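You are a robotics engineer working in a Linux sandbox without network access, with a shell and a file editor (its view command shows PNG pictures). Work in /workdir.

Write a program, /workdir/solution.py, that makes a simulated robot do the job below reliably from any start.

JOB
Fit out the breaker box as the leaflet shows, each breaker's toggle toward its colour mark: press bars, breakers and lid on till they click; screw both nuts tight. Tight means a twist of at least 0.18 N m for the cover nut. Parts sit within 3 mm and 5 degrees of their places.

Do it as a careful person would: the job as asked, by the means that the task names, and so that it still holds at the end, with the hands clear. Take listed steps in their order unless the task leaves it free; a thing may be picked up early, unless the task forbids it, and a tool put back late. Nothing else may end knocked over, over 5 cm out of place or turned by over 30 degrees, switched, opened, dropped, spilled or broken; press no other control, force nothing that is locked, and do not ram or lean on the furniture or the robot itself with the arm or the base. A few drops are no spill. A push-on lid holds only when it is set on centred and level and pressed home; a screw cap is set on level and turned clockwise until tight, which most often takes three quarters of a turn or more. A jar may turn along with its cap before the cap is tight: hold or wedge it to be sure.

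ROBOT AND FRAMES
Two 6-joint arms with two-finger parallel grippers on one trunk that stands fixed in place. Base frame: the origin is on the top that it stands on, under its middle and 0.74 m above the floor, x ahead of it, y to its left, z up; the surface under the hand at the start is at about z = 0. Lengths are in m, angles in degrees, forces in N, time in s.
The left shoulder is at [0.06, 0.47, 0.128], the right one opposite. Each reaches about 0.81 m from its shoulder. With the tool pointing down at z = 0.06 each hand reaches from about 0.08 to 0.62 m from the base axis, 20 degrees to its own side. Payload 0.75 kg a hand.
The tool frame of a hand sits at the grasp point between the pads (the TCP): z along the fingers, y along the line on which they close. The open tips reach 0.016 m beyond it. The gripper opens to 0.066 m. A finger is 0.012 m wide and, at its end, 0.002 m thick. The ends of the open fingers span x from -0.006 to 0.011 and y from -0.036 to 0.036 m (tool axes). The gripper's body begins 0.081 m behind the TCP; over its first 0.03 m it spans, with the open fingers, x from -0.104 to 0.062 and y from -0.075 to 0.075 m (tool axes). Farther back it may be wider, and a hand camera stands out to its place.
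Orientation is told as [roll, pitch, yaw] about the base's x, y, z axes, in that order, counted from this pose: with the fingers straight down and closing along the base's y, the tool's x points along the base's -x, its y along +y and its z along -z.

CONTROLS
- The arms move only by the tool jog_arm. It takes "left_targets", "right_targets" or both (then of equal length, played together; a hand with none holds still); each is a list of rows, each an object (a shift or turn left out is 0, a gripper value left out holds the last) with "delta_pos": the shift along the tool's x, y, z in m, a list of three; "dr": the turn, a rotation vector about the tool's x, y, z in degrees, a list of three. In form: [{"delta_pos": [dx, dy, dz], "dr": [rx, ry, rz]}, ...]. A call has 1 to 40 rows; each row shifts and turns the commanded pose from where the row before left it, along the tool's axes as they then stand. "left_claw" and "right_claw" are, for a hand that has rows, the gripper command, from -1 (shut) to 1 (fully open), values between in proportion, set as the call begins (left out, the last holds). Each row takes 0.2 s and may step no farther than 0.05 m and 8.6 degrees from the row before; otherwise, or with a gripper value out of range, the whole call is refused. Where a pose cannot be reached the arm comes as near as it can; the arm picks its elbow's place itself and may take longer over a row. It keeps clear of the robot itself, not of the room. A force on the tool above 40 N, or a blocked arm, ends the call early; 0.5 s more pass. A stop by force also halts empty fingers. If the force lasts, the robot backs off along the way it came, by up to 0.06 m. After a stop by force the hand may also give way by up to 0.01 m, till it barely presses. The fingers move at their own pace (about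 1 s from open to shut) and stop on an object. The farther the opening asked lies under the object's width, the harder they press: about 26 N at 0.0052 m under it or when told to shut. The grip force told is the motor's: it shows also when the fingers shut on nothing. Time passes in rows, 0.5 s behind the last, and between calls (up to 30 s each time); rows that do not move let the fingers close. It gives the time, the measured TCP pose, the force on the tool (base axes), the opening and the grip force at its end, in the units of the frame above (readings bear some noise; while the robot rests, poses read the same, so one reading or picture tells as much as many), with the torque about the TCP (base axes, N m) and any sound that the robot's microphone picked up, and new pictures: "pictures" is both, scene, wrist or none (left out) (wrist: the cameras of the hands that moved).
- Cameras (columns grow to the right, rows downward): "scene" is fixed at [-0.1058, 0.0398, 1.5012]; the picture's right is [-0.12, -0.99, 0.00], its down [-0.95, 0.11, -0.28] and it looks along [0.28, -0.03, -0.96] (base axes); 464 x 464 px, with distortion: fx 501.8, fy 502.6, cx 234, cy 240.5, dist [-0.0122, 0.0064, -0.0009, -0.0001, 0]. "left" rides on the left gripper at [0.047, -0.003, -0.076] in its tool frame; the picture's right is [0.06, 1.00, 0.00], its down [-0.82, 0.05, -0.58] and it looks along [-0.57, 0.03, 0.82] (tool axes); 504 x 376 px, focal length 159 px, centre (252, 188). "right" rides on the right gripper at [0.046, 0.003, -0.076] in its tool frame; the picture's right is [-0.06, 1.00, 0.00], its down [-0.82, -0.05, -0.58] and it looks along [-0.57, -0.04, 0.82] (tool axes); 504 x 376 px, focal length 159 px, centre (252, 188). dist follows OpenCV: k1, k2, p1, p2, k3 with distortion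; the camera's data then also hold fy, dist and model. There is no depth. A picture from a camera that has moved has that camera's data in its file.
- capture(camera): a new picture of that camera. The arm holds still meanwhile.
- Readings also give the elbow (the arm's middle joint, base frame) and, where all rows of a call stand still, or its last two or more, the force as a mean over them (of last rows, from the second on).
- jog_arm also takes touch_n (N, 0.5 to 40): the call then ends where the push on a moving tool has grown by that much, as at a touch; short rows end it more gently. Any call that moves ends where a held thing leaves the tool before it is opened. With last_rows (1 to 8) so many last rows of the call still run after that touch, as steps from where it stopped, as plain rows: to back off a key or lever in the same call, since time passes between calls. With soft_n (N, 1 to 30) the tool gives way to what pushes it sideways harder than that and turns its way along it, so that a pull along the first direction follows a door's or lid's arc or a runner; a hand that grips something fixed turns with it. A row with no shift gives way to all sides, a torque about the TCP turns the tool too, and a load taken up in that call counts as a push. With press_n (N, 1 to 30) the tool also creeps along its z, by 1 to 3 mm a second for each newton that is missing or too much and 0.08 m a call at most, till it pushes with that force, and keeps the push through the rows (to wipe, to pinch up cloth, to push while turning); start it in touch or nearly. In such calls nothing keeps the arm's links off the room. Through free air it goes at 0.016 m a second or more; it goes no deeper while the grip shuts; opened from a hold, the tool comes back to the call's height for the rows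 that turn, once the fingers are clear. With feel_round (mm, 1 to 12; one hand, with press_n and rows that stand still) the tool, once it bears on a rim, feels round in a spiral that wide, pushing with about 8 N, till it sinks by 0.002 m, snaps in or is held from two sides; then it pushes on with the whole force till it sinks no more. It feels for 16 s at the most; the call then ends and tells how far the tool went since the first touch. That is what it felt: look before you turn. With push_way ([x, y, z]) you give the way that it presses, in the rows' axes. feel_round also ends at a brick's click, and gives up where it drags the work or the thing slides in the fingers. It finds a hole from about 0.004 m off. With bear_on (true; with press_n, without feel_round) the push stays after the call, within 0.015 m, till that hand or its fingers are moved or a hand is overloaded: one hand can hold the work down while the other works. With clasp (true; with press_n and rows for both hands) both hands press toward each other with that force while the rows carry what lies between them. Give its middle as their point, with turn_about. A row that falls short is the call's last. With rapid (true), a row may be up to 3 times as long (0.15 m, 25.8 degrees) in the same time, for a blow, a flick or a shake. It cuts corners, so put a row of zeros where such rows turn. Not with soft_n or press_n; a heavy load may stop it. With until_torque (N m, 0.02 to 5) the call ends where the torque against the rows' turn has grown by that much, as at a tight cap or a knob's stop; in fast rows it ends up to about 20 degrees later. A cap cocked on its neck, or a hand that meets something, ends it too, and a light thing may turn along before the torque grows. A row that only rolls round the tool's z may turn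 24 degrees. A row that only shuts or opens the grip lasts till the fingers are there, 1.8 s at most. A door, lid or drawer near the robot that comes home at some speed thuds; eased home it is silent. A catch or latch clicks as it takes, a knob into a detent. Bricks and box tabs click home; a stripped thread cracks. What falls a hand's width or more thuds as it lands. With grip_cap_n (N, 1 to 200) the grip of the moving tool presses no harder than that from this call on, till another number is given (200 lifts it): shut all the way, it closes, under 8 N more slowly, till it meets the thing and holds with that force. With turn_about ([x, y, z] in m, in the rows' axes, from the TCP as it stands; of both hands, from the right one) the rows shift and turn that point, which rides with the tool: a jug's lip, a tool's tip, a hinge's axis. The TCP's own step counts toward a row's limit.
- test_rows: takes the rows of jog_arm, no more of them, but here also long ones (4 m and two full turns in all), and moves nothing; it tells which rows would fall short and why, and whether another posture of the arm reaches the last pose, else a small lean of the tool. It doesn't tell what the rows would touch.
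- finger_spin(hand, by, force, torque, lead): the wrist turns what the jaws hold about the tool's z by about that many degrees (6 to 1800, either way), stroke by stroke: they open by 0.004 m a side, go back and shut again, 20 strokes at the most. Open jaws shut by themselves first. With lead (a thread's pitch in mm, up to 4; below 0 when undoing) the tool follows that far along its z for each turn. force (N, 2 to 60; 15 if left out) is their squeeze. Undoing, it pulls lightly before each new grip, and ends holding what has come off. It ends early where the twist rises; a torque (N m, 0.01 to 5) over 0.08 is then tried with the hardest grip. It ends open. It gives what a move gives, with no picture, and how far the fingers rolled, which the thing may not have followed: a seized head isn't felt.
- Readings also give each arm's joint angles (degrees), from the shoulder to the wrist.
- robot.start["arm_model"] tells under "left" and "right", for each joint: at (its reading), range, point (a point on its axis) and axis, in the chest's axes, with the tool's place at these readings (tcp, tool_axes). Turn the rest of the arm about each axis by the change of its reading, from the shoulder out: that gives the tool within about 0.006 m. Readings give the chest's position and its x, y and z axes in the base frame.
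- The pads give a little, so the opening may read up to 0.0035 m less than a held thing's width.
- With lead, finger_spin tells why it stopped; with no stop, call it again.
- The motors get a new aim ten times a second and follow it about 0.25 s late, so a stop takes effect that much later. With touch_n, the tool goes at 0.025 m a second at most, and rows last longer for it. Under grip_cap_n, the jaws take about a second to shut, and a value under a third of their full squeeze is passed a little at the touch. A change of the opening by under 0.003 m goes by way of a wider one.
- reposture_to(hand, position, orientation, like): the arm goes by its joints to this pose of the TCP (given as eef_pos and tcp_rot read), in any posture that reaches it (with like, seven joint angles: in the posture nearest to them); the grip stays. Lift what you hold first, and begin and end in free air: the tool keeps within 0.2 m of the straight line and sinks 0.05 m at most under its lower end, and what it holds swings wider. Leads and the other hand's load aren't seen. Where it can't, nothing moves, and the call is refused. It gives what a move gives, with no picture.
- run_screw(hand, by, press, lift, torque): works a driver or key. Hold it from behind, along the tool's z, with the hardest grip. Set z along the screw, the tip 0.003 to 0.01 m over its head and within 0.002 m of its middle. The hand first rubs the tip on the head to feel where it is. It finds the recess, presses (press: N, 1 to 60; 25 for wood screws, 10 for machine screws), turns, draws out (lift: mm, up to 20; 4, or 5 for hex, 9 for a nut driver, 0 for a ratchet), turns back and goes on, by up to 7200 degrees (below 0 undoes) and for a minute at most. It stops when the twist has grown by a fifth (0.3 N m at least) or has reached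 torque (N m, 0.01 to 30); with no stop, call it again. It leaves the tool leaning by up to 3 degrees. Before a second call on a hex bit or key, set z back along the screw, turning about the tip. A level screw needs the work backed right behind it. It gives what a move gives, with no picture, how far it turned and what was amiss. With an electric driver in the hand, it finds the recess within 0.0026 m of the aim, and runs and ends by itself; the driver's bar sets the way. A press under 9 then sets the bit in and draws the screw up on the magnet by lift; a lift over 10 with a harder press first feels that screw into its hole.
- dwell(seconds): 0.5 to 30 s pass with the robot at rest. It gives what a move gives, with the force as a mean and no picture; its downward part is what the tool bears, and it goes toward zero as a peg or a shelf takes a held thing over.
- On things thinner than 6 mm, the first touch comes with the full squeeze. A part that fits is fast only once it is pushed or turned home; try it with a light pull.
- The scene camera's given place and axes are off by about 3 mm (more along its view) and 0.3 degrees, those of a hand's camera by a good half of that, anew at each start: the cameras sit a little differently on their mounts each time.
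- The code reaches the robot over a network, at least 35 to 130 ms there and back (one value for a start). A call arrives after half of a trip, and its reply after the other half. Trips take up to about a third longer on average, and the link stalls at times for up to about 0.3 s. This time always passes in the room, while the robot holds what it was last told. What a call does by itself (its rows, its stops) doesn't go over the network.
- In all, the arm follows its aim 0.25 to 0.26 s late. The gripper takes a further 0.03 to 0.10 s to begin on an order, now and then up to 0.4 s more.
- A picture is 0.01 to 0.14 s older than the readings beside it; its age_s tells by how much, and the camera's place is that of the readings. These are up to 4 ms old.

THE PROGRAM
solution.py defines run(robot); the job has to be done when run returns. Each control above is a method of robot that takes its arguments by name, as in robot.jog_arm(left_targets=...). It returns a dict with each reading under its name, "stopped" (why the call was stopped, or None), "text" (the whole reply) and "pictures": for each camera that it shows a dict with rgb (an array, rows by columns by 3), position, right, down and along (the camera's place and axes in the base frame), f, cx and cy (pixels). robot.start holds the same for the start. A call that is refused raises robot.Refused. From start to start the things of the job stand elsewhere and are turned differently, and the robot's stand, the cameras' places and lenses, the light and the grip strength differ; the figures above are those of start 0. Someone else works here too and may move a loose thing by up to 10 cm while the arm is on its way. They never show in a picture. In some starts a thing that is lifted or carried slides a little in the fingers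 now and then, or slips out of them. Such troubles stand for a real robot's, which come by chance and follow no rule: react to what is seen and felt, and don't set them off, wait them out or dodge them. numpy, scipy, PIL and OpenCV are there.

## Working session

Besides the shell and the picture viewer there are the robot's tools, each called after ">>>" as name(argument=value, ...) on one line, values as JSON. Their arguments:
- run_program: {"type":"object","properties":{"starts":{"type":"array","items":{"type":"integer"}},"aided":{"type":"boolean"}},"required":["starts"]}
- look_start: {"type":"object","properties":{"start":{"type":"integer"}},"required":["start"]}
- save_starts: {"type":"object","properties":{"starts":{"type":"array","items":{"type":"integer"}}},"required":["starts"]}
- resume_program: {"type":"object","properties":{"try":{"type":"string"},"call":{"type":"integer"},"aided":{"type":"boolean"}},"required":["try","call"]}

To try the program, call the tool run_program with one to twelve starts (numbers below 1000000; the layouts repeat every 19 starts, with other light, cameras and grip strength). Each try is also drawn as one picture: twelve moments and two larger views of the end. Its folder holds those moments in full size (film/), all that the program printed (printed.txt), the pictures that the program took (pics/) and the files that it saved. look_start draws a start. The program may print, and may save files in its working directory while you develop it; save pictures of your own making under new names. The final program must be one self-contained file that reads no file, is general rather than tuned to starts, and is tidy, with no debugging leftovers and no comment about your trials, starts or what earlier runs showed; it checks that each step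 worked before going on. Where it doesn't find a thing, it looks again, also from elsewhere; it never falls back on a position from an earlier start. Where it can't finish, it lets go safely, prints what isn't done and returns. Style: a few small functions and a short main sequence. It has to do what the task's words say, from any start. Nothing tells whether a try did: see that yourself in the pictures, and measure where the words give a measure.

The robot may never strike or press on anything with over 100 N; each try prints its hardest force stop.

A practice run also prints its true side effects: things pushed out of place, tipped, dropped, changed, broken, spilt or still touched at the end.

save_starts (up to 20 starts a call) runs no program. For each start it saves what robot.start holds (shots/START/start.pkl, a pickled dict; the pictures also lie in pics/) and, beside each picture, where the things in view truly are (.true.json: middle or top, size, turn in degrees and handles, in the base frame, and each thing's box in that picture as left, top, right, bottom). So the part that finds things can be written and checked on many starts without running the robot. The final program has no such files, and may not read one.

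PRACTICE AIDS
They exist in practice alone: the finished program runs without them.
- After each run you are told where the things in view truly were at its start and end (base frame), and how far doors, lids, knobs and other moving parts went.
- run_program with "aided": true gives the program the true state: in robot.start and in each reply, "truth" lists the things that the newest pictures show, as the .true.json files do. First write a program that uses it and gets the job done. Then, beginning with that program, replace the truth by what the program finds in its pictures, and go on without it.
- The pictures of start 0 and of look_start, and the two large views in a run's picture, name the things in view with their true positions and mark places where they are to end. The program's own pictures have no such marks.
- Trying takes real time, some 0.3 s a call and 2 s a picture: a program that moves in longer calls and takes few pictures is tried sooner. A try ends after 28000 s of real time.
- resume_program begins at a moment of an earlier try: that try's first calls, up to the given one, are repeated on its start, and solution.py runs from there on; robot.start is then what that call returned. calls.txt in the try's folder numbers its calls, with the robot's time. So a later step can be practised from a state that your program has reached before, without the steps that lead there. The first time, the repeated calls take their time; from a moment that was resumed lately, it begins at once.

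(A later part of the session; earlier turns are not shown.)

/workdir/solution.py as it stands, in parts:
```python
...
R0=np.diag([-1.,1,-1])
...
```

View /workdir/v/a.png

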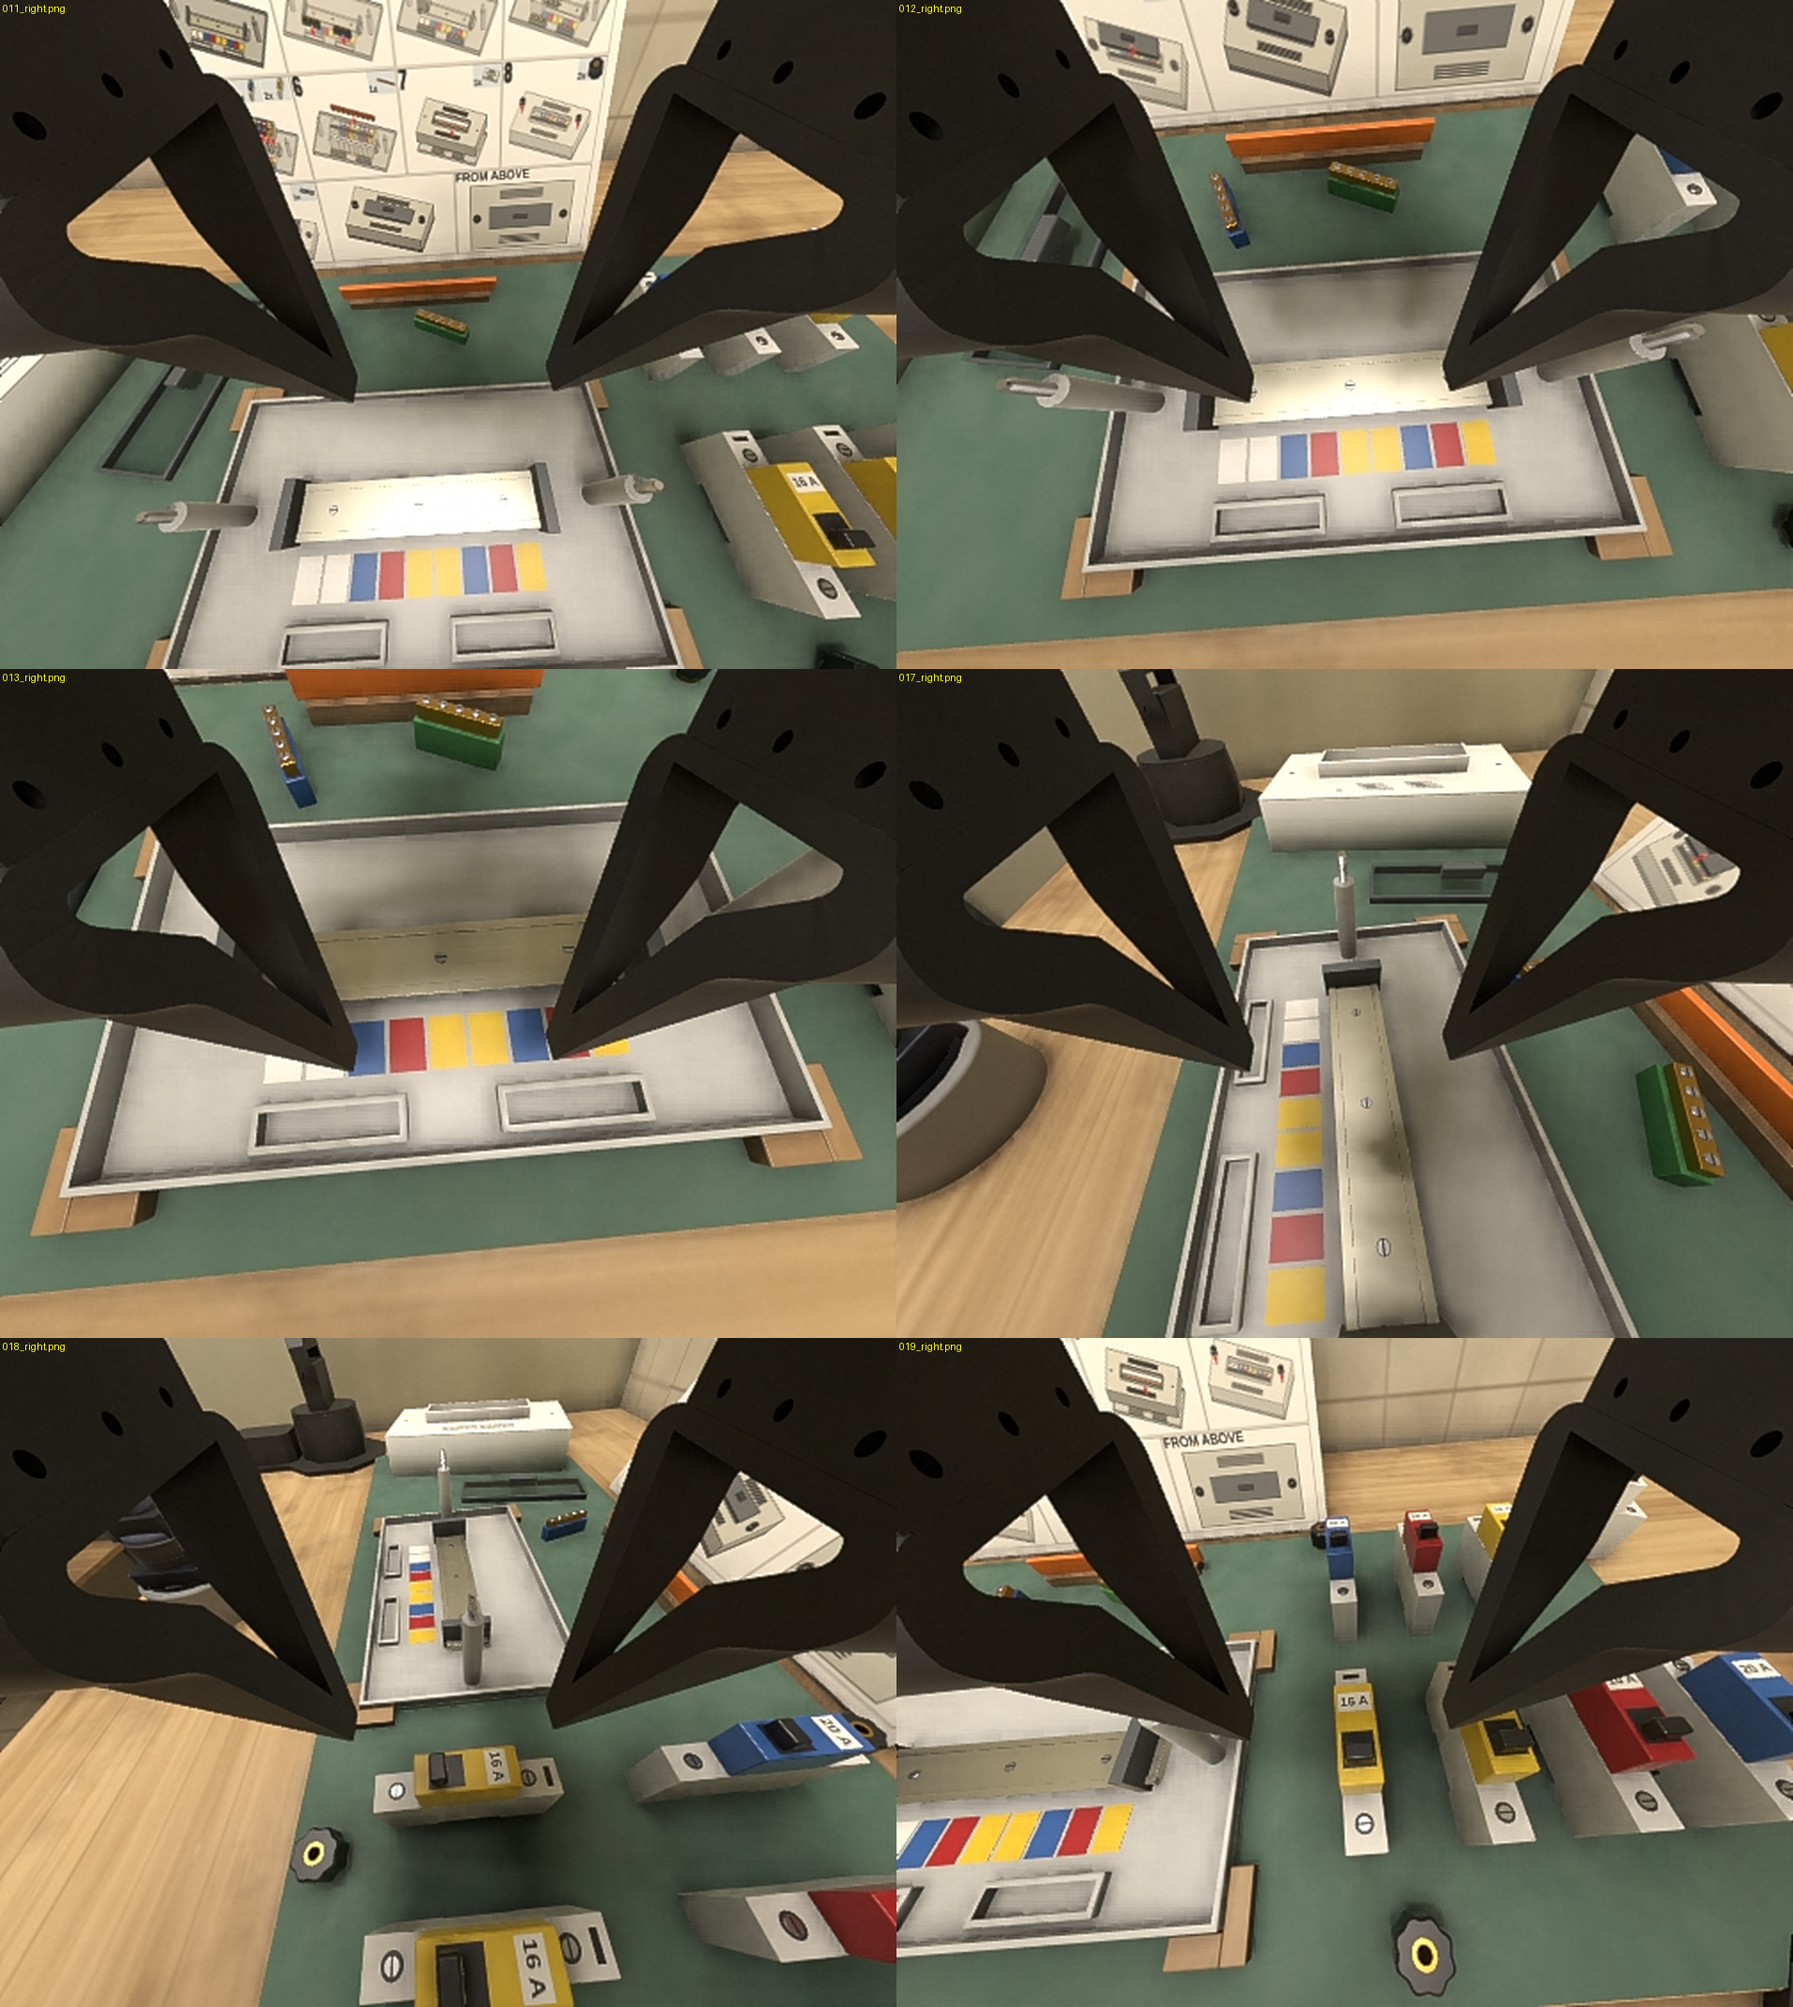

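```bash
cd /workdir; cat > ba0.py <<'E'
import numpy as np, json
from scipy.optimize import least_squares
from scipy.spatial.transform import Rotation as Rot
P='runs/004_start0/pics/'
names=dict(rim=.022,py=.12,tip=.095,sh=.075,fl=.012,sy=.06,rz=.02,m0=-.025,m1=-.052,pitch=.018,mw=.008,s0=-.06,s1=-.08,sa=.015,sb=.077,sz=.018,px=0.,rx=0.)
def pts(g):
    g=type('G',(),g)
    d={}
    d['nl']=[-.085,.145,g.rim];d['nr']=[-.085,-.145,g.rim];d['fl']=[.085,.145,g.rim];d['fr']=[.085,-.145,g.rim]
    for s,n in((1,'l'),(-1,'r')):
        d['tip'+n]=[g.px,s*g.py,g.tip];d['sh'+n]=[g.px,s*g.py,g.sh];d['b'+n]=[g.px,s*g.py,g.fl];d['s'+n]=[g.rx,s*g.sy,g.rz]
    d['sm']=[g.rx,0,g.rz]
    for n,y in(('B',2*g.pitch),('Y',-4*g.pitch)):
        d[n+'0']=[g.m0,y+g.mw,g.fl];d[n+'1']=[g.m0,y-g.mw,g.fl];d[n+'2']=[g.m1,y-g.mw,g.fl];d[n+'3']=[g.m1,y+g.mw,g.fl]
    for n,a,b in(('L',g.sb,g.sa),('R',-g.sa,-g.sb)):
        d[n+'0']=[g.s0,a,g.sz];d[n+'1']=[g.s0,b,g.sz];d[n+'2']=[g.s1,b,g.sz];d[n+'3']=[g.s1,a,g.sz]
    return d
obs={'011':((0,0),dict(tipl=(140,526),shl=(183,523),bl=(252,521),tipr=(672,493),shr=(638,496),br=(599,499),sl=(338,518),sm=(425,512),sr=(511,506),B0=(359,561),B1=(382,560),B2=(381,609),B3=(354,610),Y0=(526,551),Y1=(549,550),Y2=(554,599),Y3=(529,600),L0=(290,635),L1=(394,629),L2=(395,674),R0=(458,625),R1=(560,619),R2=(568,665),R3=(459,671),fl=(253,405),fr=(594,388))),
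'012':((910,0),dict(nl=(1099,581),nr=(1671,537),tipl=(1012,391),shl=(1072,396),bl=(1174,405),tipr=(1728,335),shr=(1672,349),br=(1573,373),sm=(1370,390),B0=(1301,442),B1=(1326,440),B2=(1328,484),B3=(1299,486),Y0=(1484,428),Y1=(1510,426),Y2=(1518,471),Y3=(1490,473),L0=(1235,509),L1=(1343,501),L2=(1346,540),L3=(1230,549),R0=(1415,496),R1=(1523,489),R2=(1535,527),R3=(1418,535))),
'013':((0,679),dict(nl=(62,1215),nr=(844,1143),sm=(447,972),sr=(577,964),L0=(256,1123),L1=(412,1110),L2=(414,1158),L3=(252,1173),R0=(504,1102),R1=(655,1090),R2=(665,1135),R3=(508,1148),B1=(390,1035),B2=(391,1089))),
'017':((910,679),dict(nl=(1266,951),fl=(1467,935),tipl=(1362,865),shl=(1364,893),bl=(1369,969),sl=(1377,1027),sm=(1387,1119),sr=(1404,1266),Y3=(1287,1289),Y0=(1345,1286),Y1=(1345,1342),Y2=(1284,1345))),
'018':((0,1358),dict(nl=(385,1541),fl=(513,1530),nr=(363,1733),tipr=(478,1620),br=(480,1703),tipl=(450,1472),bl=(452,1535)))}
cams={}
for k in obs:
    j=json.load(open(P+k+'_right.json'));cams[k]=(np.array([j['right'],j['down'],j['along']]).T,np.array(j['position'])-[.265,-.025,0])
def res(x):
    g=dict(zip(names,x[:len(names)]));d=pts(g);r=[(g['tip']-.095)*1e4]
    for i,(k,(o,ob)) in enumerate(obs.items()):
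        e=x[len(names)+6*i:][:6];R=Rot.from_rotvec(e[:3]).as_matrix()@cams[k][0];p=cams[k][1]+e[3:]
        for n,uv in ob.items():
            c=R.T@(np.array(d[n])-p);u=159*c[:2]/c[2]+[252,188]
            m=np.array([504,376])-(np.array(uv)+.5-o)/1.8056
            r+=list(u-m)
    return np.array(r)
s=least_squares(res,np.r_[list(names.values()),np.zeros(6*len(obs))],loss='soft_l1',x_scale=.01)
print(np.sqrt(np.mean(s.fun**2)));print({n:round(v*1e3,1) for n,v in zip(names,s.x)})
for i,k in enumerate(obs):
    e=s.x[len(names)+6*i:][:6];R=Rot.from_rotvec(e[:3]).as_matrix()
    Rc,pc=cams[k]; tcp=Rc@np.array([[-0.06,1,0],[-.82,-.05,-.58],[-.57,-.04,.82]])@(-np.array([.046,.003,-.076]))
    print(k,np.degrees(e[:3]).round(1),(e[3:]*1e3).round(1),'tcp',((e[3:]+R@tcp-tcp)*1e3).round(1))
E
python3 ba0.py
```

```text
0.9385990747523908
{'rim': np.float64(20.6), 'py': np.float64(124.4), 'tip': np.float64(95.0), 'sh': np.float64(74.6), 'fl': np.float64(12.7), 'sy': np.float64(60.5), 'rz': np.float64(18.3), 'm0': np.float64(-26.0), 'm1': np.float64(-50.2), 'pitch': np.float64(18.2), 'mw': np.float64(8.0), 's0': np.float64(-58.9), 's1': np.float64(-77.2), 'sa': np.float64(18.9), 'sb': np.float64(80.9), 'sz': np.float64(16.6), 'px': np.float64(1.0), 'rx': np.float64(-0.0)}
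011 [2.2 4.4 0.5] [10.  -3.1 -1.5] tcp [ 4.1  0.2 -4.9]
012 [ 2.8  4.4 -0.5] [ 9.  -3.6  3.6] tcp [2.4 0.4 1.8]
013 [ 2.6  3.7 -1.5] [ 8.3 -1.8  4.5] tcp [2.7 1.6 3. ]
017 [ 2.2  4.1 -0.7] [ 0.8 -4.9 -2.5] tcp [-4.  -2.  -0.9]
018 [ 2.2  2.8 -1.4] [-2.6  2.6 -1.9] tcp [-5.2  5.6 -0.2]
```

```bash
cd /workdir; mkdir -p src; cat > src/a_geom.py <<'E'
import itertools

import cv2
import numpy as np
from scipy.spatial.transform import Rotation

MM = 0.001
UP = np.array([0.0, 0.0, 1.0])


# ---------------------------------------------------------------- poses (4 x 4 matrices)

def turn(x=0.0, y=0.0, z=0.0):
    """Turn about the fixed x, y and z axes, in that order (degrees)."""
    return pose(Rotation.from_euler("xyz", [x, y, z], degrees=True).as_matrix())


def shift(x=0.0, y=0.0, z=0.0):
    return pose(np.eye(3), [x, y, z])


def pose(axes, origin=(0.0, 0.0, 0.0)):
    T = np.eye(4)
    T[:3, :3], T[:3, 3] = axes, origin
    return T


def inv(T):
    return pose(T[:3, :3].T, -T[:3, :3].T @ T[:3, 3])


def place(T, points):
    return np.asarray(points, float) @ T[:3, :3].T + T[:3, 3]


def nudged(T, step):
    """T shifted by step[:3] and turned about its own origin by step[3:] (outer axes, radians)."""
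    return pose(Rotation.from_rotvec(step[3:]).as_matrix() @ T[:3, :3], T[:3, 3] + step[:3])


def step_between(A, B):
    """The step that nudges A into B."""
    return np.r_[B[:3, 3] - A[:3, 3], Rotation.from_matrix(B[:3, :3] @ A[:3, :3].T).as_rotvec()]


def apart(A, B):
    """Distance (m) and angle (degrees) between two poses."""
    step = step_between(A, B)
    return np.linalg.norm(step[:3]), np.degrees(np.linalg.norm(step[3:]))


def heading(T):
    return np.degrees(np.arctan2(T[1, 0], T[0, 0]))


def raised(T, height):
    return shift(z=height) @ T


def unit(v):
    return v / np.maximum(np.linalg.norm(v, axis=-1, keepdims=True), 1e-12)


DOWN = turn(y=180)  # the tool with its fingers straight down, closing along y


# ---------------------------------------------------------------- arm kinematics

def spin(axis, angle):
    c, s = np.cos(angle), np.sin(angle)
    i, j = (axis + 1) % 3, (axis + 2) % 3
    T = np.eye(4)
    T[i, i], T[i, j], T[j, i], T[j, j] = c, -s, s, c
    return T


UPPER_ARM, FOREARM, HAND = (0.06, 0.3), 0.3, 0.1997
JOINT_AXES = (2, 1, 1, 0, 1, 0)
LINKS = (shift(), shift(), shift(UPPER_ARM[0], 0, UPPER_ARM[1]), shift(), shift(FOREARM), shift())
FLANGE = shift(HAND) @ turn(y=90)
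JOINT_RANGE = np.radians([[-170, -100, -76, -170, -100, -170], [170, 67, 84, 170, 122, 170]])


def chain(shoulder, q):
    """The frames of the six joints and, last, of the tool."""
    T, frames = shift(*shoulder), []
    for link, axis, angle in zip(LINKS, JOINT_AXES, q):
        T = T @ link @ spin(axis, angle)
        frames.append(T)
    return frames + [T @ FLANGE]


def jacobian(shoulder, q):
    frames = chain(shoulder, q)
    axes = np.array([T[:3, axis] for T, axis in zip(frames, JOINT_AXES)])
    levers = frames[-1][:3, 3] - np.array([T[:3, 3] for T in frames[:-1]])
    return np.c_[np.cross(axes, levers), axes].T


def joints_for(shoulder, T):
    """Joint angles for a tool pose; a pose out of reach gives the stretched arm."""
    wrist = T[:3, 3] - HAND * T[:3, 2] - shoulder
    out, upper = np.hypot(*wrist[:2]), np.hypot(*UPPER_ARM)
    span, offset = np.linalg.norm(wrist), np.arctan2(*UPPER_ARM)
    bend = np.arccos(np.clip((span ** 2 - upper ** 2 - FOREARM ** 2) / (2 * upper * FOREARM), -1, 1))
    lead = np.arctan2(FOREARM * np.sin(bend), upper + FOREARM * np.cos(bend))
    q = [np.arctan2(wrist[1], wrist[0]), np.arctan2(out, wrist[2]) - lead - offset, bend + offset - np.pi / 2]
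    R = (spin(2, q[0]) @ spin(1, q[1] + q[2])).T[:3, :3] @ T[:3, :3] @ FLANGE[:3, :3].T
    return np.r_[q, np.arctan2(R[1, 0], -R[2, 0]), np.arccos(np.clip(R[0, 0], -1, 1)), np.arctan2(R[0, 1], R[0, 2])]
E
cat > dev0.py <<'E'
import sys,pickle,time
exec(open('/workdir/src/a_geom.py').read())
SH={'left':np.array([.06,.47,.128]),'right':np.array([.06,-.47,.128])}
def reading(r,h): return shift(*r[h+'_eef_pos'])@turn(*r[h+'_tcp_rot'])@DOWN
def tool(x,y,z,r=0,p=0,yw=0): return shift(x,y,z)@turn(r,p,yw)@DOWN
def rows(A,B,step=0.03,ang=7):
    d,a=apart(A,B);n=int(max(1,np.ceil(d/step),np.ceil(a/ang)));s=step_between(A,B);out=[];P=A
    for i in range(n):
        Q=nudged(A,s*(i+1)/n);D=inv(P)@Q;P=Q
        out.append({'delta_pos':D[:3,3].tolist(),'dr':Rotation.from_matrix(D[:3,:3]).as_rotvec(degrees=True).tolist()})
    return out
class Dev:
    def __init__(s,robot):
        s.r=robot;s.log=[];s.cmd={h:reading(robot.start,h) for h in SH};s.last=robot.start
    def go(s,h,T,pic=None,tag='',step=.03,show=True,still=0,**k):
        if pic:k['pictures']=pic
        if 'claw' in k:k[h+'_claw']=k.pop('claw')
        r=s.r.jog_arm(**{h+'_targets':rows(s.cmd[h],T,step)+[{}]*still},**k)
        s.cmd[h]=T;s.last=r;s.log.append(dict(h=h,cmd=T,r=r,tag=tag))
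        e=step_between(T,reading(r,h))
        if show:print(tag,T[:3,3].round(4),'err',(e[:3]*1e3).round(1),np.degrees(e[3:]).round(1),'F',r[h+'_ft_force'],r['stopped'] or '',r['clock'])
        return r
    def save(s): pickle.dump(s.log,open('log.pkl','wb'))
E
python3 - <<'E'
exec(open('/workdir/dev0.py').read())
for e in pickle.load(open('runs/004_start0/log.pkl','rb'))[::3]:
    T=reading(e,'right');q=joints_for(SH['right'],T);print(np.degrees(q).round(1),e['right_joint angles'],apart(chain(SH['right'],q)[-1],T))
s=pickle.load(open('shots/11/start.pkl','rb'));print(np.degrees(joints_for(SH['left'],reading(s,'left'))).round(1),s['left_joint angles'])
E
cat > solution.py <<'E'
exec(open('/workdir/dev0.py').read())
def run(robot):
    d=Dev(robot);h='right'
    T=tool(.265,-.025,.15,15,0,0)
    d.go(h,T,tag='go');d.go(h,T,tag='still');d.go(h,T,tag='still',still=10)
    for ax in (2,0,1):
        v=np.zeros(3);v[ax]=.003
        for sg in [1]*6+[-1]*10+[1]*4:
            T=shift(*(sg*v))@T;d.go(h,T,tag=f's{ax}{sg:+d}')
    T=tool(.14,-.15,.06);d.go(h,raised(T,.1));d.go(h,T,claw=-1,still=4)
    r=d.go(h,raised(T,-.06),touch_n=5,tag='touch',step=.005);print(r['text'])
    d.go(h,d.cmd[h],tag='still')
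    for i in range(6): d.go(h,raised(d.cmd[h],-.003),tag='push')
    for i in range(8): d.go(h,raised(d.cmd[h],.004),tag='back')
    r=d.go(h,d.cmd[h],tag='press',press_n=10,still=15);print(r['text'])
    d.go(h,d.cmd[h],tag='still')
    for i in range(8): d.go(h,raised(d.cmd[h],.004),tag='back')
    d.save()
E
```

```text
[ 55.1   5.5  -8.7 -16.5  82.4  55.6] [55.1, 5.6, 0.0, 81.2, -16.4, 82.5, 55.5] (np.float64(1.1443916996305594e-16), np.float64(7.704765329682809e-15))
[ 47.   30.3 -31.7 -12.4  61.   46.3] [47.0, 30.4, 0.0, 58.1, -12.4, 61.1, 46.3] (np.float64(1.3092278833360675e-16), np.float64(4.807057113695995e-15))
[ 48.   29.8 -14.4 -15.   45.6  51.2] [48.0, 29.9, 0.0, 75.3, -14.9, 45.8, 51.1] (np.float64(1.8371696240517996e-16), np.float64(6.994651873682935e-15))
[ 60.5  33.4 -24.4  12.1  88.   59.6] [60.5, 33.5, 0.0, 65.5, 12.1, 88.0, 59.5] (np.float64(1.594436429147036e-16), np.float64(1.2331098856193605e-14))
[ 65.7  28.5 -23.   -0.6  86.5 -23.4] [65.7, 28.7, 0.0, 66.8, -0.6, 86.6, -23.5] (np.float64(1.0103182026100663e-16), np.float64(3.191568129712416e-15))
[50.4 -6.9 30.2 -0.4 66.2 50.1] [50.4, -6.8, 0.0, 120.1, -0.4, 66.3, 50.0] (np.float64(6.359601310784502e-17), np.float64(1.8759695503730976e-14))
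[-53.5  25.2 -34.2   0.   99.7 -53.4] [53.5, 25.4, 0.0, 55.5, 0.0, 99.9, 53.3]
```

>>> run_program(starts=[0])

```text
start 0: the program ran to its end; ended at 88 s after 91 calls; force stops 1, the hardest at 47 N; side effects: none; picture: runs/005_start0/film.png
truly, at the start (base frame, m): busbar comb middle [0.46, -0.025, 0.024], turned -90.0 degrees; breaker box cover middle [0.341, 0.36, 0.045], turned -10.0 degrees; earth terminal bar middle [0.416, -0.047, 0.021], turned -117.0 degrees; neutral terminal bar middle [0.405, 0.057, 0.021], turned 18.0 degrees; main breaker block middle [0.459, -0.467, 0.043], turned -11.0 degrees; twenty amp breaker middle [0.395, -0.24, 0.046], turned -90.0 degrees; ten amp breaker middle [0.25, -0.36, 0.046], turned -90.0 degrees; sixteen amp breaker middle [0.25, -0.24, 0.046], turned -90.0 degrees; sixteen amp breaker middle [0.395, -0.36, 0.046], turned -90.0 degrees; twenty amp breaker middle [0.25, -0.42, 0.046], turned -90.0 degrees; ten amp breaker middle [0.395, -0.3, 0.046], turned -90.0 degrees; sixteen amp breaker middle [0.25, -0.3, 0.046], turned -90.0 degrees; cover nut middle [0.485, -0.225, 0.019], turned -66.0 degrees; cover nut middle [0.169, -0.26, 0.019], turned 153.0 degrees; window lid middle [0.384, 0.186, 0.021], turned -9.0 degrees; breaker box back middle [0.265, -0.025, 0.052], turned -90.0 degrees
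truly, at the end (base frame, m): busbar comb middle [0.46, -0.025, 0.024], turned -90.0 degrees; breaker box cover middle [0.341, 0.36, 0.045], turned -10.0 degrees; earth terminal bar middle [0.416, -0.047, 0.021], turned -117.0 degrees; neutral terminal bar middle [0.405, 0.057, 0.021], turned 18.0 degrees; main breaker block middle [0.459, -0.467, 0.043], turned -11.0 degrees; twenty amp breaker middle [0.395, -0.24, 0.046], turned -90.0 degrees; ten amp breaker middle [0.25, -0.36, 0.046], turned -90.0 degrees; sixteen amp breaker middle [0.25, -0.24, 0.046], turned -90.0 degrees; sixteen amp breaker middle [0.395, -0.36, 0.046], turned -90.0 degrees; twenty amp breaker middle [0.25, -0.42, 0.046], turned -90.0 degrees; ten amp breaker middle [0.395, -0.3, 0.046], turned -90.0 degrees; sixteen amp breaker middle [0.25, -0.3, 0.046], turned -90.0 degrees; cover nut middle [0.485, -0.225, 0.019], turned -66.0 degrees; window lid middle [0.384, 0.186, 0.021], turned -9.0 degrees; breaker box back middle [0.265, -0.025, 0.052], turned -90.0 degrees; breaker box work board middle [0.325, -0.025, 0.01], turned -90.0 degrees
r [ 3.   3.1 30.5] [ 1.2 -0.6  0. ] F [1.9, 1.5, -0.7]  70.8
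back [ 0.14 -0.15 -0.01] err [ 1.9 -0.6 26.4] [ 0.1 -0.4  0. ] F [0.1, 0.4, -3.1]  71.6
back [ 0.14  -0.15  -0.006] err [ 1.6 -2.5 23.9] [-0.4 -0.3 -0. ] F [-0.4, -0.6, -3.7]  72.4
back [ 0.14  -0.15  -0.002] err [ 1.3 -3.8 22.2] [-0.6 -0.2 -0. ] F [-1.0, -0.7, -4.9]  73.3
back [ 0.14  -0.15   0.002] err [ 1.5 -3.1 21.5] [-0.6 -0.2 -0. ] F [0.1, -1.1, -5.0]  74.1
back [ 0.14  -0.15   0.006] err [ 1.4 -3.5 22.6] [-0.6 -0.2 -0. ] F [-0.5, -0.2, -4.9]  74.9
back [ 0.14 -0.15  0.01] err [ 1.6 -3.2 22.6] [-0.6 -0.2 -0. ] F [0.5, -0.6, -4.7]  75.7
back [ 0.14  -0.15   0.014] err [ 1.6 -3.7 21.8] [-0.6 -0.2 -0. ] F [-0.2, -0.6, -5.2]  76.6
press [ 0.14  -0.15   0.014] err [2.8 5.7 2.5] [ 1.9 -0.7  0. ] F [-2.4, -0.7, 15.0]  80.4
clock: 80.4
left_eef_pos: [0.3964, 0.4694, 0.2432]
left_tcp_rot: [0.0, 0.7, 0.0]
left_ft_force: [-1.7, -0.2, 0.9]
left_mean force: [-0.07, 0.01, -0.06]
left_torque: [0.0, 0.03, 0.0]
left_finger_gap: 0.0659
left_gripper_force: 0.0
left_joint angles: [0.1, -3.9, 0.0, 91.7, 0.0, 92.9, 0.0]
left_elbow: [0.099, 0.47, 0.4309]
right_eef_pos: [0.1428, -0.1443, 0.0165]
right_tcp_rot: [1.9, -0.7, 0.0]
right_ft_force: [-2.4, -0.7, 15.0]
right_mean force: [-0.55, -0.03, 7.67]
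right_torque: [-0.26, 0.03, 0.0]
right_finger_gap: 0.0
right_gripper_force: 0.1
right_joint angles: [75.9, 8.8, 0.0, 122.8, -0.2, 46.3, 75.9]
right_elbow: [0.086, -0.3679, 0.4151]
right joints allow a turn about the tool's z of: [100.0, -250.0]
chest position: [-0.0, -0.0002, 0.1279]
chest axes: [[1.0, 0.0, 0.0001], [0.0, 1.0, -0.0001], [-0.0001, 0.0001, 1.0]]
stops so far: 1, the hardest at 47 N
still [ 0.14  -0.15   0.014] err [2.8 5.7 2.4] [ 2.  -0.7  0. ] F [-0.7, 0.4, 16.0]  81.3
back [ 0.14  -0.15   0.018] err [ 2.9  5.5 -1.6] [ 1.9 -0.7  0. ] F [-1.1, 1.2, 5.8]  82.1
back [ 0.14  -0.15   0.022] err [ 2.5  3.6 -5.6] [ 1.3 -0.6  0. ] F [-0.4, 0.9, 0.8]  82.9
back [ 0.14  -0.15   0.026] err [ 1.8  0.  -9.6] [ 0.3 -0.3  0. ] F [-0.4, 1.2, -3.0]  83.7
back [ 0.14 -0.15  0.03] err [  1.3  -2.1 -13. ] [-0.2 -0.2 -0. ] F [0.3, 0.9, -4.0]  84.5
back [ 0.14  -0.15   0.034] err [  1.1  -3.8 -14.3] [-0.6 -0.1 -0. ] F [-0.1, -0.5, -4.7]  85.4
back [ 0.14  -0.15   0.038] err [  0.8  -4.  -14.6] [-0.6 -0.1 -0. ] F [-0.3, -1.5, -5.8]  86.2
back [ 0.14  -0.15   0.042] err [  1.1  -4.2 -14.2] [-0.6 -0.1 -0. ] F [-0.3, -0.3, -4.3]  87.0
back [ 0.14  -0.15   0.046] err [  0.7  -3.1 -14.2] [-0.5 -0.2  0.1] F [0.1, -1.3, -5.5]  87.9
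```

```bash
cd /workdir; grep -E "^(go|still|s[012]|touch|push|back| \[|stop)" runs/005_start0/printed.txt | cut -c1-220 | sed 's/  */ /g' | awk 'NR<24 || (NR%2==0 && NR<63) || NR>=63' | head -64
```

```text
go [ 0.265 -0.025 0.15 ] err [-0.7 -4.8 -1.7] [-1.2 0. -0.2] F [-3.8, -7.2, -1.3] 3.0
still [ 0.265 -0.025 0.15 ] err [-1.6 -2.7 -1.7] [-0.9 -0.1 -0.1] F [-3.1, -8.7, -1.7] 3.9
still [ 0.265 -0.025 0.15 ] err [-1.4 -1.8 -1. ] [-0.8 -0.2 -0.1] F [-2.5, -6.1, -1.2] 6.7
s2+1 [ 0.265 -0.025 0.153] err [-1.1 -1.6 -3.2] [-0.8 -0.2 -0.1] F [-4.4, -7.1, -2.3] 7.5
s2+1 [ 0.265 -0.025 0.156] err [-1.2 -1.5 -3.8] [-0.9 -0.1 -0. ] F [-3.6, -8.0, -3.1] 8.4
s2+1 [ 0.265 -0.025 0.159] err [-1.1 -1.1 -4.8] [-0.9 -0.1 -0. ] F [-3.5, -7.4, -3.2] 9.2
s2+1 [ 0.265 -0.025 0.162] err [-0.7 -0.9 -5.3] [-0.9 -0.1 -0. ] F [-4.1, -7.7, -2.4] 10.0
s2+1 [ 0.265 -0.025 0.165] err [-1.1 -1.1 -7. ] [-1.1 -0. 0.1] F [-3.6, -7.5, -4.4] 10.8
s2+1 [ 0.265 -0.025 0.168] err [-1.2 -1.2 -7.7] [-1.2 -0. 0. ] F [-4.2, -6.0, -4.5] 11.6
s2-1 [ 0.265 -0.025 0.165] err [-1. -1. -4.4] [-1.1 -0. 0. ] F [-2.5, -3.8, -1.6] 12.5
s2-1 [ 0.265 -0.025 0.162] err [ 0.3 0.5 -0.8] [-0.7 -0.3 -0. ] F [1.6, 1.8, 2.1] 13.3
s2-1 [ 0.265 -0.025 0.159] err [0.4 1. 0. ] [-0.5 -0.4 -0.1] F [1.5, 3.7, 3.9] 14.1
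s2-1 [ 0.265 -0.025 0.156] err [0.4 1.1 0.8] [-0.4 -0.4 -0.2] F [1.0, 2.4, 3.6] 14.9
s2-1 [ 0.265 -0.025 0.153] err [0.5 0.7 1.6] [-0.3 -0.5 -0.2] F [0.8, 2.8, 3.4] 15.8
s2-1 [ 0.265 -0.025 0.15 ] err [0.9 0.8 2.4] [-0.3 -0.5 -0.3] F [1.4, 2.9, 3.6] 16.6
s2-1 [ 0.265 -0.025 0.147] err [1. 0.7 3.1] [-0.1 -0.6 -0.3] F [0.9, 2.2, 2.6] 17.5
s2-1 [ 0.265 -0.025 0.144] err [1. 0.4 3.1] [-0.2 -0.6 -0.3] F [0.6, 1.0, 2.2] 18.3
s2-1 [ 0.265 -0.025 0.141] err [1.2 0.3 3. ] [-0.2 -0.6 -0.3] F [1.6, 1.4, 3.5] 19.1
s2-1 [ 0.265 -0.025 0.138] err [1.1 0. 3.4] [-0.2 -0.7 -0.3] F [0.6, 2.1, 3.2] 19.9
s2+1 [ 0.265 -0.025 0.141] err [ 0.9 -0.4 0. ] [-0.3 -0.6 -0.2] F [-2.1, -4.9, -0.9] 20.8
s2+1 [ 0.265 -0.025 0.144] err [ 0.2 -1.8 -2.7] [-0.8 -0.3 -0.2] F [-5.4, -8.4, -2.3] 21.6
s2+1 [ 0.265 -0.025 0.147] err [ 0.1 -1.9 -4.3] [-0.9 -0.2 -0.1] F [-3.7, -7.9, -3.0] 22.6
s2+1 [ 0.265 -0.025 0.15 ] err [-0.1 -1.9 -6. ] [-1.1 -0.1 -0.1] F [-3.6, -6.6, -4.0] 23.4
s0+1 [ 0.268 -0.025 0.15 ] err [ 0.2 -1.9 -2.5] [-0.7 -0.3 -0.3] F [-4.1, -7.8, -2.7] 24.2
s0+1 [ 0.274 -0.025 0.15 ] err [ 0.1 -1.6 -1.4] [-0.8 -0.3 -0.3] F [-5.4, -8.2, -3.5] 25.9
s0+1 [ 0.28 -0.025 0.15 ] err [-0.4 -2.6 -1.8] [-0.8 -0.3 -0.3] F [-4.7, -8.2, -3.0] 27.5
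s0-1 [ 0.28 -0.025 0.15 ] err [ 3.2 -2. -1.9] [-0.7 -0.3 -0.3] F [-3.6, -6.6, -3.2] 29.2
s0-1 [ 0.274 -0.025 0.15 ] err [ 3.5 0.5 -2.1] [-0.7 -0.1 -0.2] F [3.0, 4.6, 2.5] 30.9
s0-1 [ 0.268 -0.025 0.15 ] err [ 3. 0.5 -7.9] [-1.4 0.2 -0.2] F [4.6, 6.8, 2.1] 32.5
s0-1 [ 0.262 -0.025 0.15 ] err [ 3.3 1.7 -11.2] [-1.6 0.2 -0.1] F [4.9, 7.5, 2.0] 34.2
s0-1 [ 0.256 -0.025 0.15 ] err [ 3.7 1.3 -14.8] [-2. 0.4 -0.2] F [5.3, 9.0, 2.1] 35.8
s0+1 [ 0.256 -0.025 0.15 ] err [ 0.8 0.5 -14.7] [-2. 0.4 -0.3] F [1.3, 4.1, -1.6] 37.5
s0+1 [ 0.262 -0.025 0.15 ] err [ 0.1 -1.6 -14.1] [-1.9 0.2 -0.3] F [-1.6, -2.8, -3.8] 39.1
s1+1 [ 0.265 -0.022 0.15 ] err [ 0.7 -3. -8.7] [-1.3 -0.1 -0.3] F [-3.3, -6.5, -3.5] 40.9
s1+1 [ 0.265 -0.016 0.15 ] err [ 1.1 -3.3 -2.5] [-0.7 -0.3 -0.2] F [-4.6, -8.6, -3.3] 42.6
s1+1 [ 0.265 -0.01 0.15 ] err [ 1.4 -3.3 -2.7] [-0.7 -0.2 -0.2] F [-4.3, -9.9, -3.7] 44.2
s1-1 [ 0.265 -0.01 0.15 ] err [ 1.3 -0.3 -1.9] [-0.7 -0.3 -0.2] F [0.1, 1.7, 1.6] 45.9
s1-1 [ 0.265 -0.016 0.15 ] err [ 0.9 0.9 -9.3] [-1.5 0.1 -0.3] F [3.6, 7.2, 1.7] 47.5
s1-1 [ 0.265 -0.022 0.15 ] err [ 1.5 0.8 -15.3] [-2.1 0.3 -0.3] F [4.3, 10.4, 1.2] 49.2
s1-1 [ 0.265 -0.028 0.15 ] err [ 0.9 0.9 -14. ] [-2. 0.3 -0.2] F [4.5, 9.5, 1.7] 50.9
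s1-1 [ 0.265 -0.034 0.15 ] err [ 1.7 1.3 -14.4] [-2. 0.3 -0.3] F [4.1, 8.6, 1.6] 52.5
s1+1 [ 0.265 -0.034 0.15 ] err [ 1.1 -1.1 -14.2] [-2. 0.3 -0.3] F [0.4, 0.1, -3.9] 54.2
s1+1 [ 0.265 -0.028 0.15 ] err [ 1.9 -3.2 -8.5] [-1.2 0. -0.2] F [-3.2, -6.4, -3.3] 55.9
s1+1 [ 0.265 -0.025 0.15 ] err [ 1.2 -2.6 -3.9] [-0.7 -0.2 -0.2] F [-4.5, -7.7, -3.2] 56.7
 [ 0.14 -0.15 0.16] err [ 4.2 3.8 -6.9] [-0.7 -0.5 -0.1] F [1.2, 6.4, 0.5] 58.7
 [ 0.14 -0.15 0.06] err [3. 2.1 3.6] [ 0.3 -0.6 0.1] F [0.3, 2.4, 3.7] 61.0
touch [ 0.14 -0.15 0. ] err [ 3. 1.7 16.4] [ 0.5 -0.6 0.1] F [0.5, -0.8, 2.7] stopped in row 12 (right hand): the force on the tool changed by as much as was asked; the commanded pose now lies on the row's line, as 
stopped in row 12 (right hand): the force on the tool changed by as much as was asked; the commanded pose now lies on the row's line, as far along as the tool got
still [ 0.14 -0.15 0. ] err [ 3. 1.7 16.4] [ 0.5 -0.6 0.1] F [-0.4, -0.7, 0.8] 64.8
push [ 0.14 -0.15 -0.003] err [ 3. 1.7 19.5] [ 0.5 -0.6 0.1] F [-0.6, -4.1, 6.2] 65.7
push [ 0.14 -0.15 -0.006] err [ 2.9 1.7 22.4] [ 0.5 -0.6 0.1] F [-2.4, -7.3, 17.2] 66.5
push [ 0.14 -0.15 -0.009] err [ 2.9 1.7 25.4] [ 0.5 -0.6 0.1] F [-2.8, -10.1, 26.8] 67.3
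push [ 0.14 -0.15 -0.012] err [ 2.8 1.7 28.4] [ 0.6 -0.6 0.1] F [-4.3, -14.1, 35.8] 68.2
push [ 0.14 -0.15 -0.015] err [ 2.8 2.8 31.6] [ 1. -0.6 0.1] F [0.2, 1.0, 0.3] stopped in row 1 (right hand): the force on the tool passed its limit at 47 N (the readings are from after the stop); the commanded pose
push [ 0.14 -0.15 -0.018] err [ 3. 3.6 34.5] [ 1.3 -0.7 0. ] F [-0.1, 1.0, 3.9] 70.0
back [ 0.14 -0.15 -0.014] err [ 3. 3.1 30.5] [ 1.2 -0.6 0. ] F [1.9, 1.5, -0.7] 70.8
back [ 0.14 -0.15 -0.01] err [ 1.9 -0.6 26.4] [ 0.1 -0.4 0. ] F [0.1, 0.4, -3.1] 71.6
back [ 0.14 -0.15 -0.006] err [ 1.6 -2.5 23.9] [-0.4 -0.3 -0. ] F [-0.4, -0.6, -3.7] 72.4
back [ 0.14 -0.15 -0.002] err [ 1.3 -3.8 22.2] [-0.6 -0.2 -0. ] F [-1.0, -0.7, -4.9] 73.3
back [ 0.14 -0.15 0.002] err [ 1.5 -3.1 21.5] [-0.6 -0.2 -0. ] F [0.1, -1.1, -5.0] 74.1
back [ 0.14 -0.15 0.006] err [ 1.4 -3.5 22.6] [-0.6 -0.2 -0. ] F [-0.5, -0.2, -4.9] 74.9
back [ 0.14 -0.15 0.01] err [ 1.6 -3.2 22.6] [-0.6 -0.2 -0. ] F [0.5, -0.6, -4.7] 75.7
back [ 0.14 -0.15 0.014] err [ 1.6 -3.7 21.8] [-0.6 -0.2 -0. ] F [-0.2, -0.6, -5.2] 76.6
stops so far: 1, the hardest at 47 N
```

```bash
cd /workdir; grep -E "^(stopped|push.*stopped)" runs/005_start0/printed.txt | cut -c1-600; python3 - <<'E'
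exec(open('/workdir/dev0.py').read())
import matplotlib
E
python3 - <<'E'
exec(open('/workdir/dev0.py').read())
np.set_printoptions(suppress=True,linewidth=200)
L=pickle.load(open('runs/005_start0/log.pkl','rb'))
pq=None
for i,e in enumerate(L[:65]):
    qc=np.degrees(joints_for(SH['right'],e['cmd']));q=np.degrees(joints_for(SH['right'],reading(e['r'],'right')))
    if pq is not None and (i<14 or i%2==0): print(e['tag'],'dcmd',(qc-pq).round(1),'err',(q-qc).round(2))
    pq=qc
E
```

```text
stopped in row 12 (right hand): the force on the tool changed by as much as was asked; the commanded pose now lies on the row's line, as far along as the tool got
push [ 0.14  -0.15  -0.015] err [ 2.8  2.8 31.6] [ 1.  -0.6  0.1] F [0.2, 1.0, 0.3] stopped in row 1 (right hand): the force on the tool passed its limit at 47 N (the readings are from after the stop); the commanded pose is now the measured one 69.1
still dcmd [0. 0. 0. 0. 0. 0.] err [ 0.25 -0.09  0.31 -0.64  0.47  0.54]
still dcmd [0. 0. 0. 0. 0. 0.] err [ 0.3  -0.03  0.1  -0.7   0.48  0.61]
s2+1 dcmd [ 0.  -0.1 -0.4 -0.   0.5  0.1] err [ 0.28  0.11  0.32 -0.68  0.13  0.53]
s2+1 dcmd [ 0.  -0.1 -0.4 -0.   0.5  0.1] err [ 0.27  0.23  0.24 -0.61  0.24  0.41]
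s2+1 dcmd [ 0.  -0.1 -0.4 -0.   0.5  0.1] err [ 0.28  0.33  0.28 -0.6   0.1   0.4 ]
s2+1 dcmd [ 0.  -0.1 -0.5 -0.   0.5  0.1] err [ 0.25  0.41  0.26 -0.59  0.05  0.35]
s2+1 dcmd [ 0.  -0.1 -0.5 -0.   0.5  0.1] err [ 0.27  0.53  0.37 -0.57  0.05  0.26]
s2+1 dcmd [ 0.  -0.1 -0.5 -0.   0.5  0.1] err [ 0.31  0.57  0.43 -0.65  0.02  0.4 ]
s2-1 dcmd [ 0.   0.1  0.5  0.  -0.5 -0.1] err [ 0.28  0.48 -0.05 -0.62  0.5   0.43]
s2-1 dcmd [ 0.   0.1  0.5  0.  -0.5 -0.1] err [ 0.25  0.44 -0.63 -0.7   0.62  0.44]
s2-1 dcmd [ 0.   0.1  0.5  0.  -0.5 -0.1] err [ 0.28  0.36 -0.63 -0.73  0.47  0.56]
s2-1 dcmd [ 0.   0.1  0.4  0.  -0.5 -0.1] err [ 0.27  0.29 -0.66 -0.71  0.47  0.66]
s2-1 dcmd [ 0.   0.1  0.4  0.  -0.5 -0.1] err [ 0.26  0.12 -0.53 -0.75  0.38  0.65]
s2-1 dcmd [ 0.   0.1  0.4  0.  -0.5 -0.1] err [ 0.23  0.13 -0.71 -0.78  0.54  0.75]
s2-1 dcmd [ 0.   0.1  0.4  0.  -0.5 -0.1] err [ 0.21 -0.05 -0.56 -0.82  0.43  0.75]
s2-1 dcmd [ 0.   0.1  0.4  0.  -0.5 -0.1] err [ 0.22 -0.16 -0.45 -0.92  0.38  0.78]
s2+1 dcmd [ 0.  -0.1 -0.4 -0.   0.5  0.1] err [ 0.17  0.14  0.17 -0.78  0.19  0.56]
s2+1 dcmd [ 0.  -0.1 -0.4 -0.   0.5  0.1] err [ 0.17  0.45  0.31 -0.7   0.13  0.43]
s0+1 dcmd [-0.3  0.3 -0.4  0.1  0.2 -0.3] err [ 0.23 -0.09  0.36 -0.86  0.07  0.72]
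s0+1 dcmd [-0.3  0.3 -0.4  0.1  0.2 -0.3] err [ 0.14  0.04  0.21 -0.8   0.24  0.63]
s0+1 dcmd [-0.3  0.3 -0.4  0.1  0.2 -0.3] err [ 0.13 -0.01  0.29 -0.75  0.12  0.59]
s0-1 dcmd [ 0.3 -0.3  0.4 -0.1 -0.2  0.3] err [-0.11  0.59 -0.71 -0.57  0.62  0.17]
s0-1 dcmd [ 0.3 -0.3  0.4 -0.1 -0.2  0.3] err [-0.1   1.13 -0.83 -0.55  0.56  0.27]
s0-1 dcmd [ 0.3 -0.3  0.4 -0.1 -0.2  0.3] err [ 0.01  1.65 -0.77 -0.62  0.5   0.39]
s0-1 dcmd [ 0.3 -0.3  0.4 -0.1 -0.2  0.4] err [ 0.    2.11 -0.91 -0.65  0.51  0.4 ]
s0-1 dcmd [ 0.4 -0.3  0.4 -0.1 -0.2  0.4] err [-0.09  2.2  -0.75 -0.61  0.5   0.29]
s0+1 dcmd [-0.3  0.3 -0.4  0.1  0.2 -0.4] err [ 0.2   1.62  0.04 -0.74  0.09  0.67]
s0+1 dcmd [-0.3  0.3 -0.4  0.1  0.2 -0.3] err [ 0.31  1.06  0.53 -0.92 -0.04  0.8 ]
s1+1 dcmd [ 0.2  0.5 -0.8 -0.1  0.2  0.2] err [ 0.02  0.03  0.52 -0.76 -0.14  0.35]
s1+1 dcmd [ 0.2  0.5 -0.8 -0.1  0.3  0.2] err [-0.07  0.02  0.23 -0.66  0.2   0.27]
s1+1 dcmd [ 0.2  0.5 -0.8 -0.1  0.3  0.2] err [-0.07 -0.13  0.48 -0.65  0.13  0.25]
s1-1 dcmd [-0.2 -0.5  0.8  0.1 -0.3 -0.2] err [ 0.19  0.97 -0.64 -0.71  0.45  0.68]
s1-1 dcmd [-0.2 -0.5  0.8  0.1 -0.3 -0.2] err [ 0.15  1.95 -0.7  -0.9   0.55  0.7 ]
s1-1 dcmd [-0.2 -0.5  0.8  0.1 -0.2 -0.2] err [ 0.14  2.08 -0.73 -0.8   0.5   0.56]
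s1-1 dcmd [-0.2 -0.5  0.8  0.1 -0.2 -0.2] err [ 0.21  2.08 -0.66 -0.85  0.42  0.75]
s1-1 dcmd [-0.2 -0.5  0.7  0.1 -0.2 -0.2] err [ 0.32  2.15 -0.72 -0.89  0.38  0.87]
s1+1 dcmd [ 0.2  0.5 -0.8 -0.1  0.2  0.2] err [-0.01  1.11  0.48 -0.78  0.04  0.46]
s1+1 dcmd [ 0.2  0.5 -0.8 -0.1  0.2  0.2] err [-0.05  0.11  0.48 -0.56 -0.08  0.25]
 dcmd [  0.    7.6  11.6   0.  -19.3   0. ] err [-0.11 -0.18 -0.58 -0.6   0.32  0.12]Traceback (most recent call last):
  File "<stdin>", line 2, in <module>
ModuleNotFoundError: No module named 'matplotlib'
```

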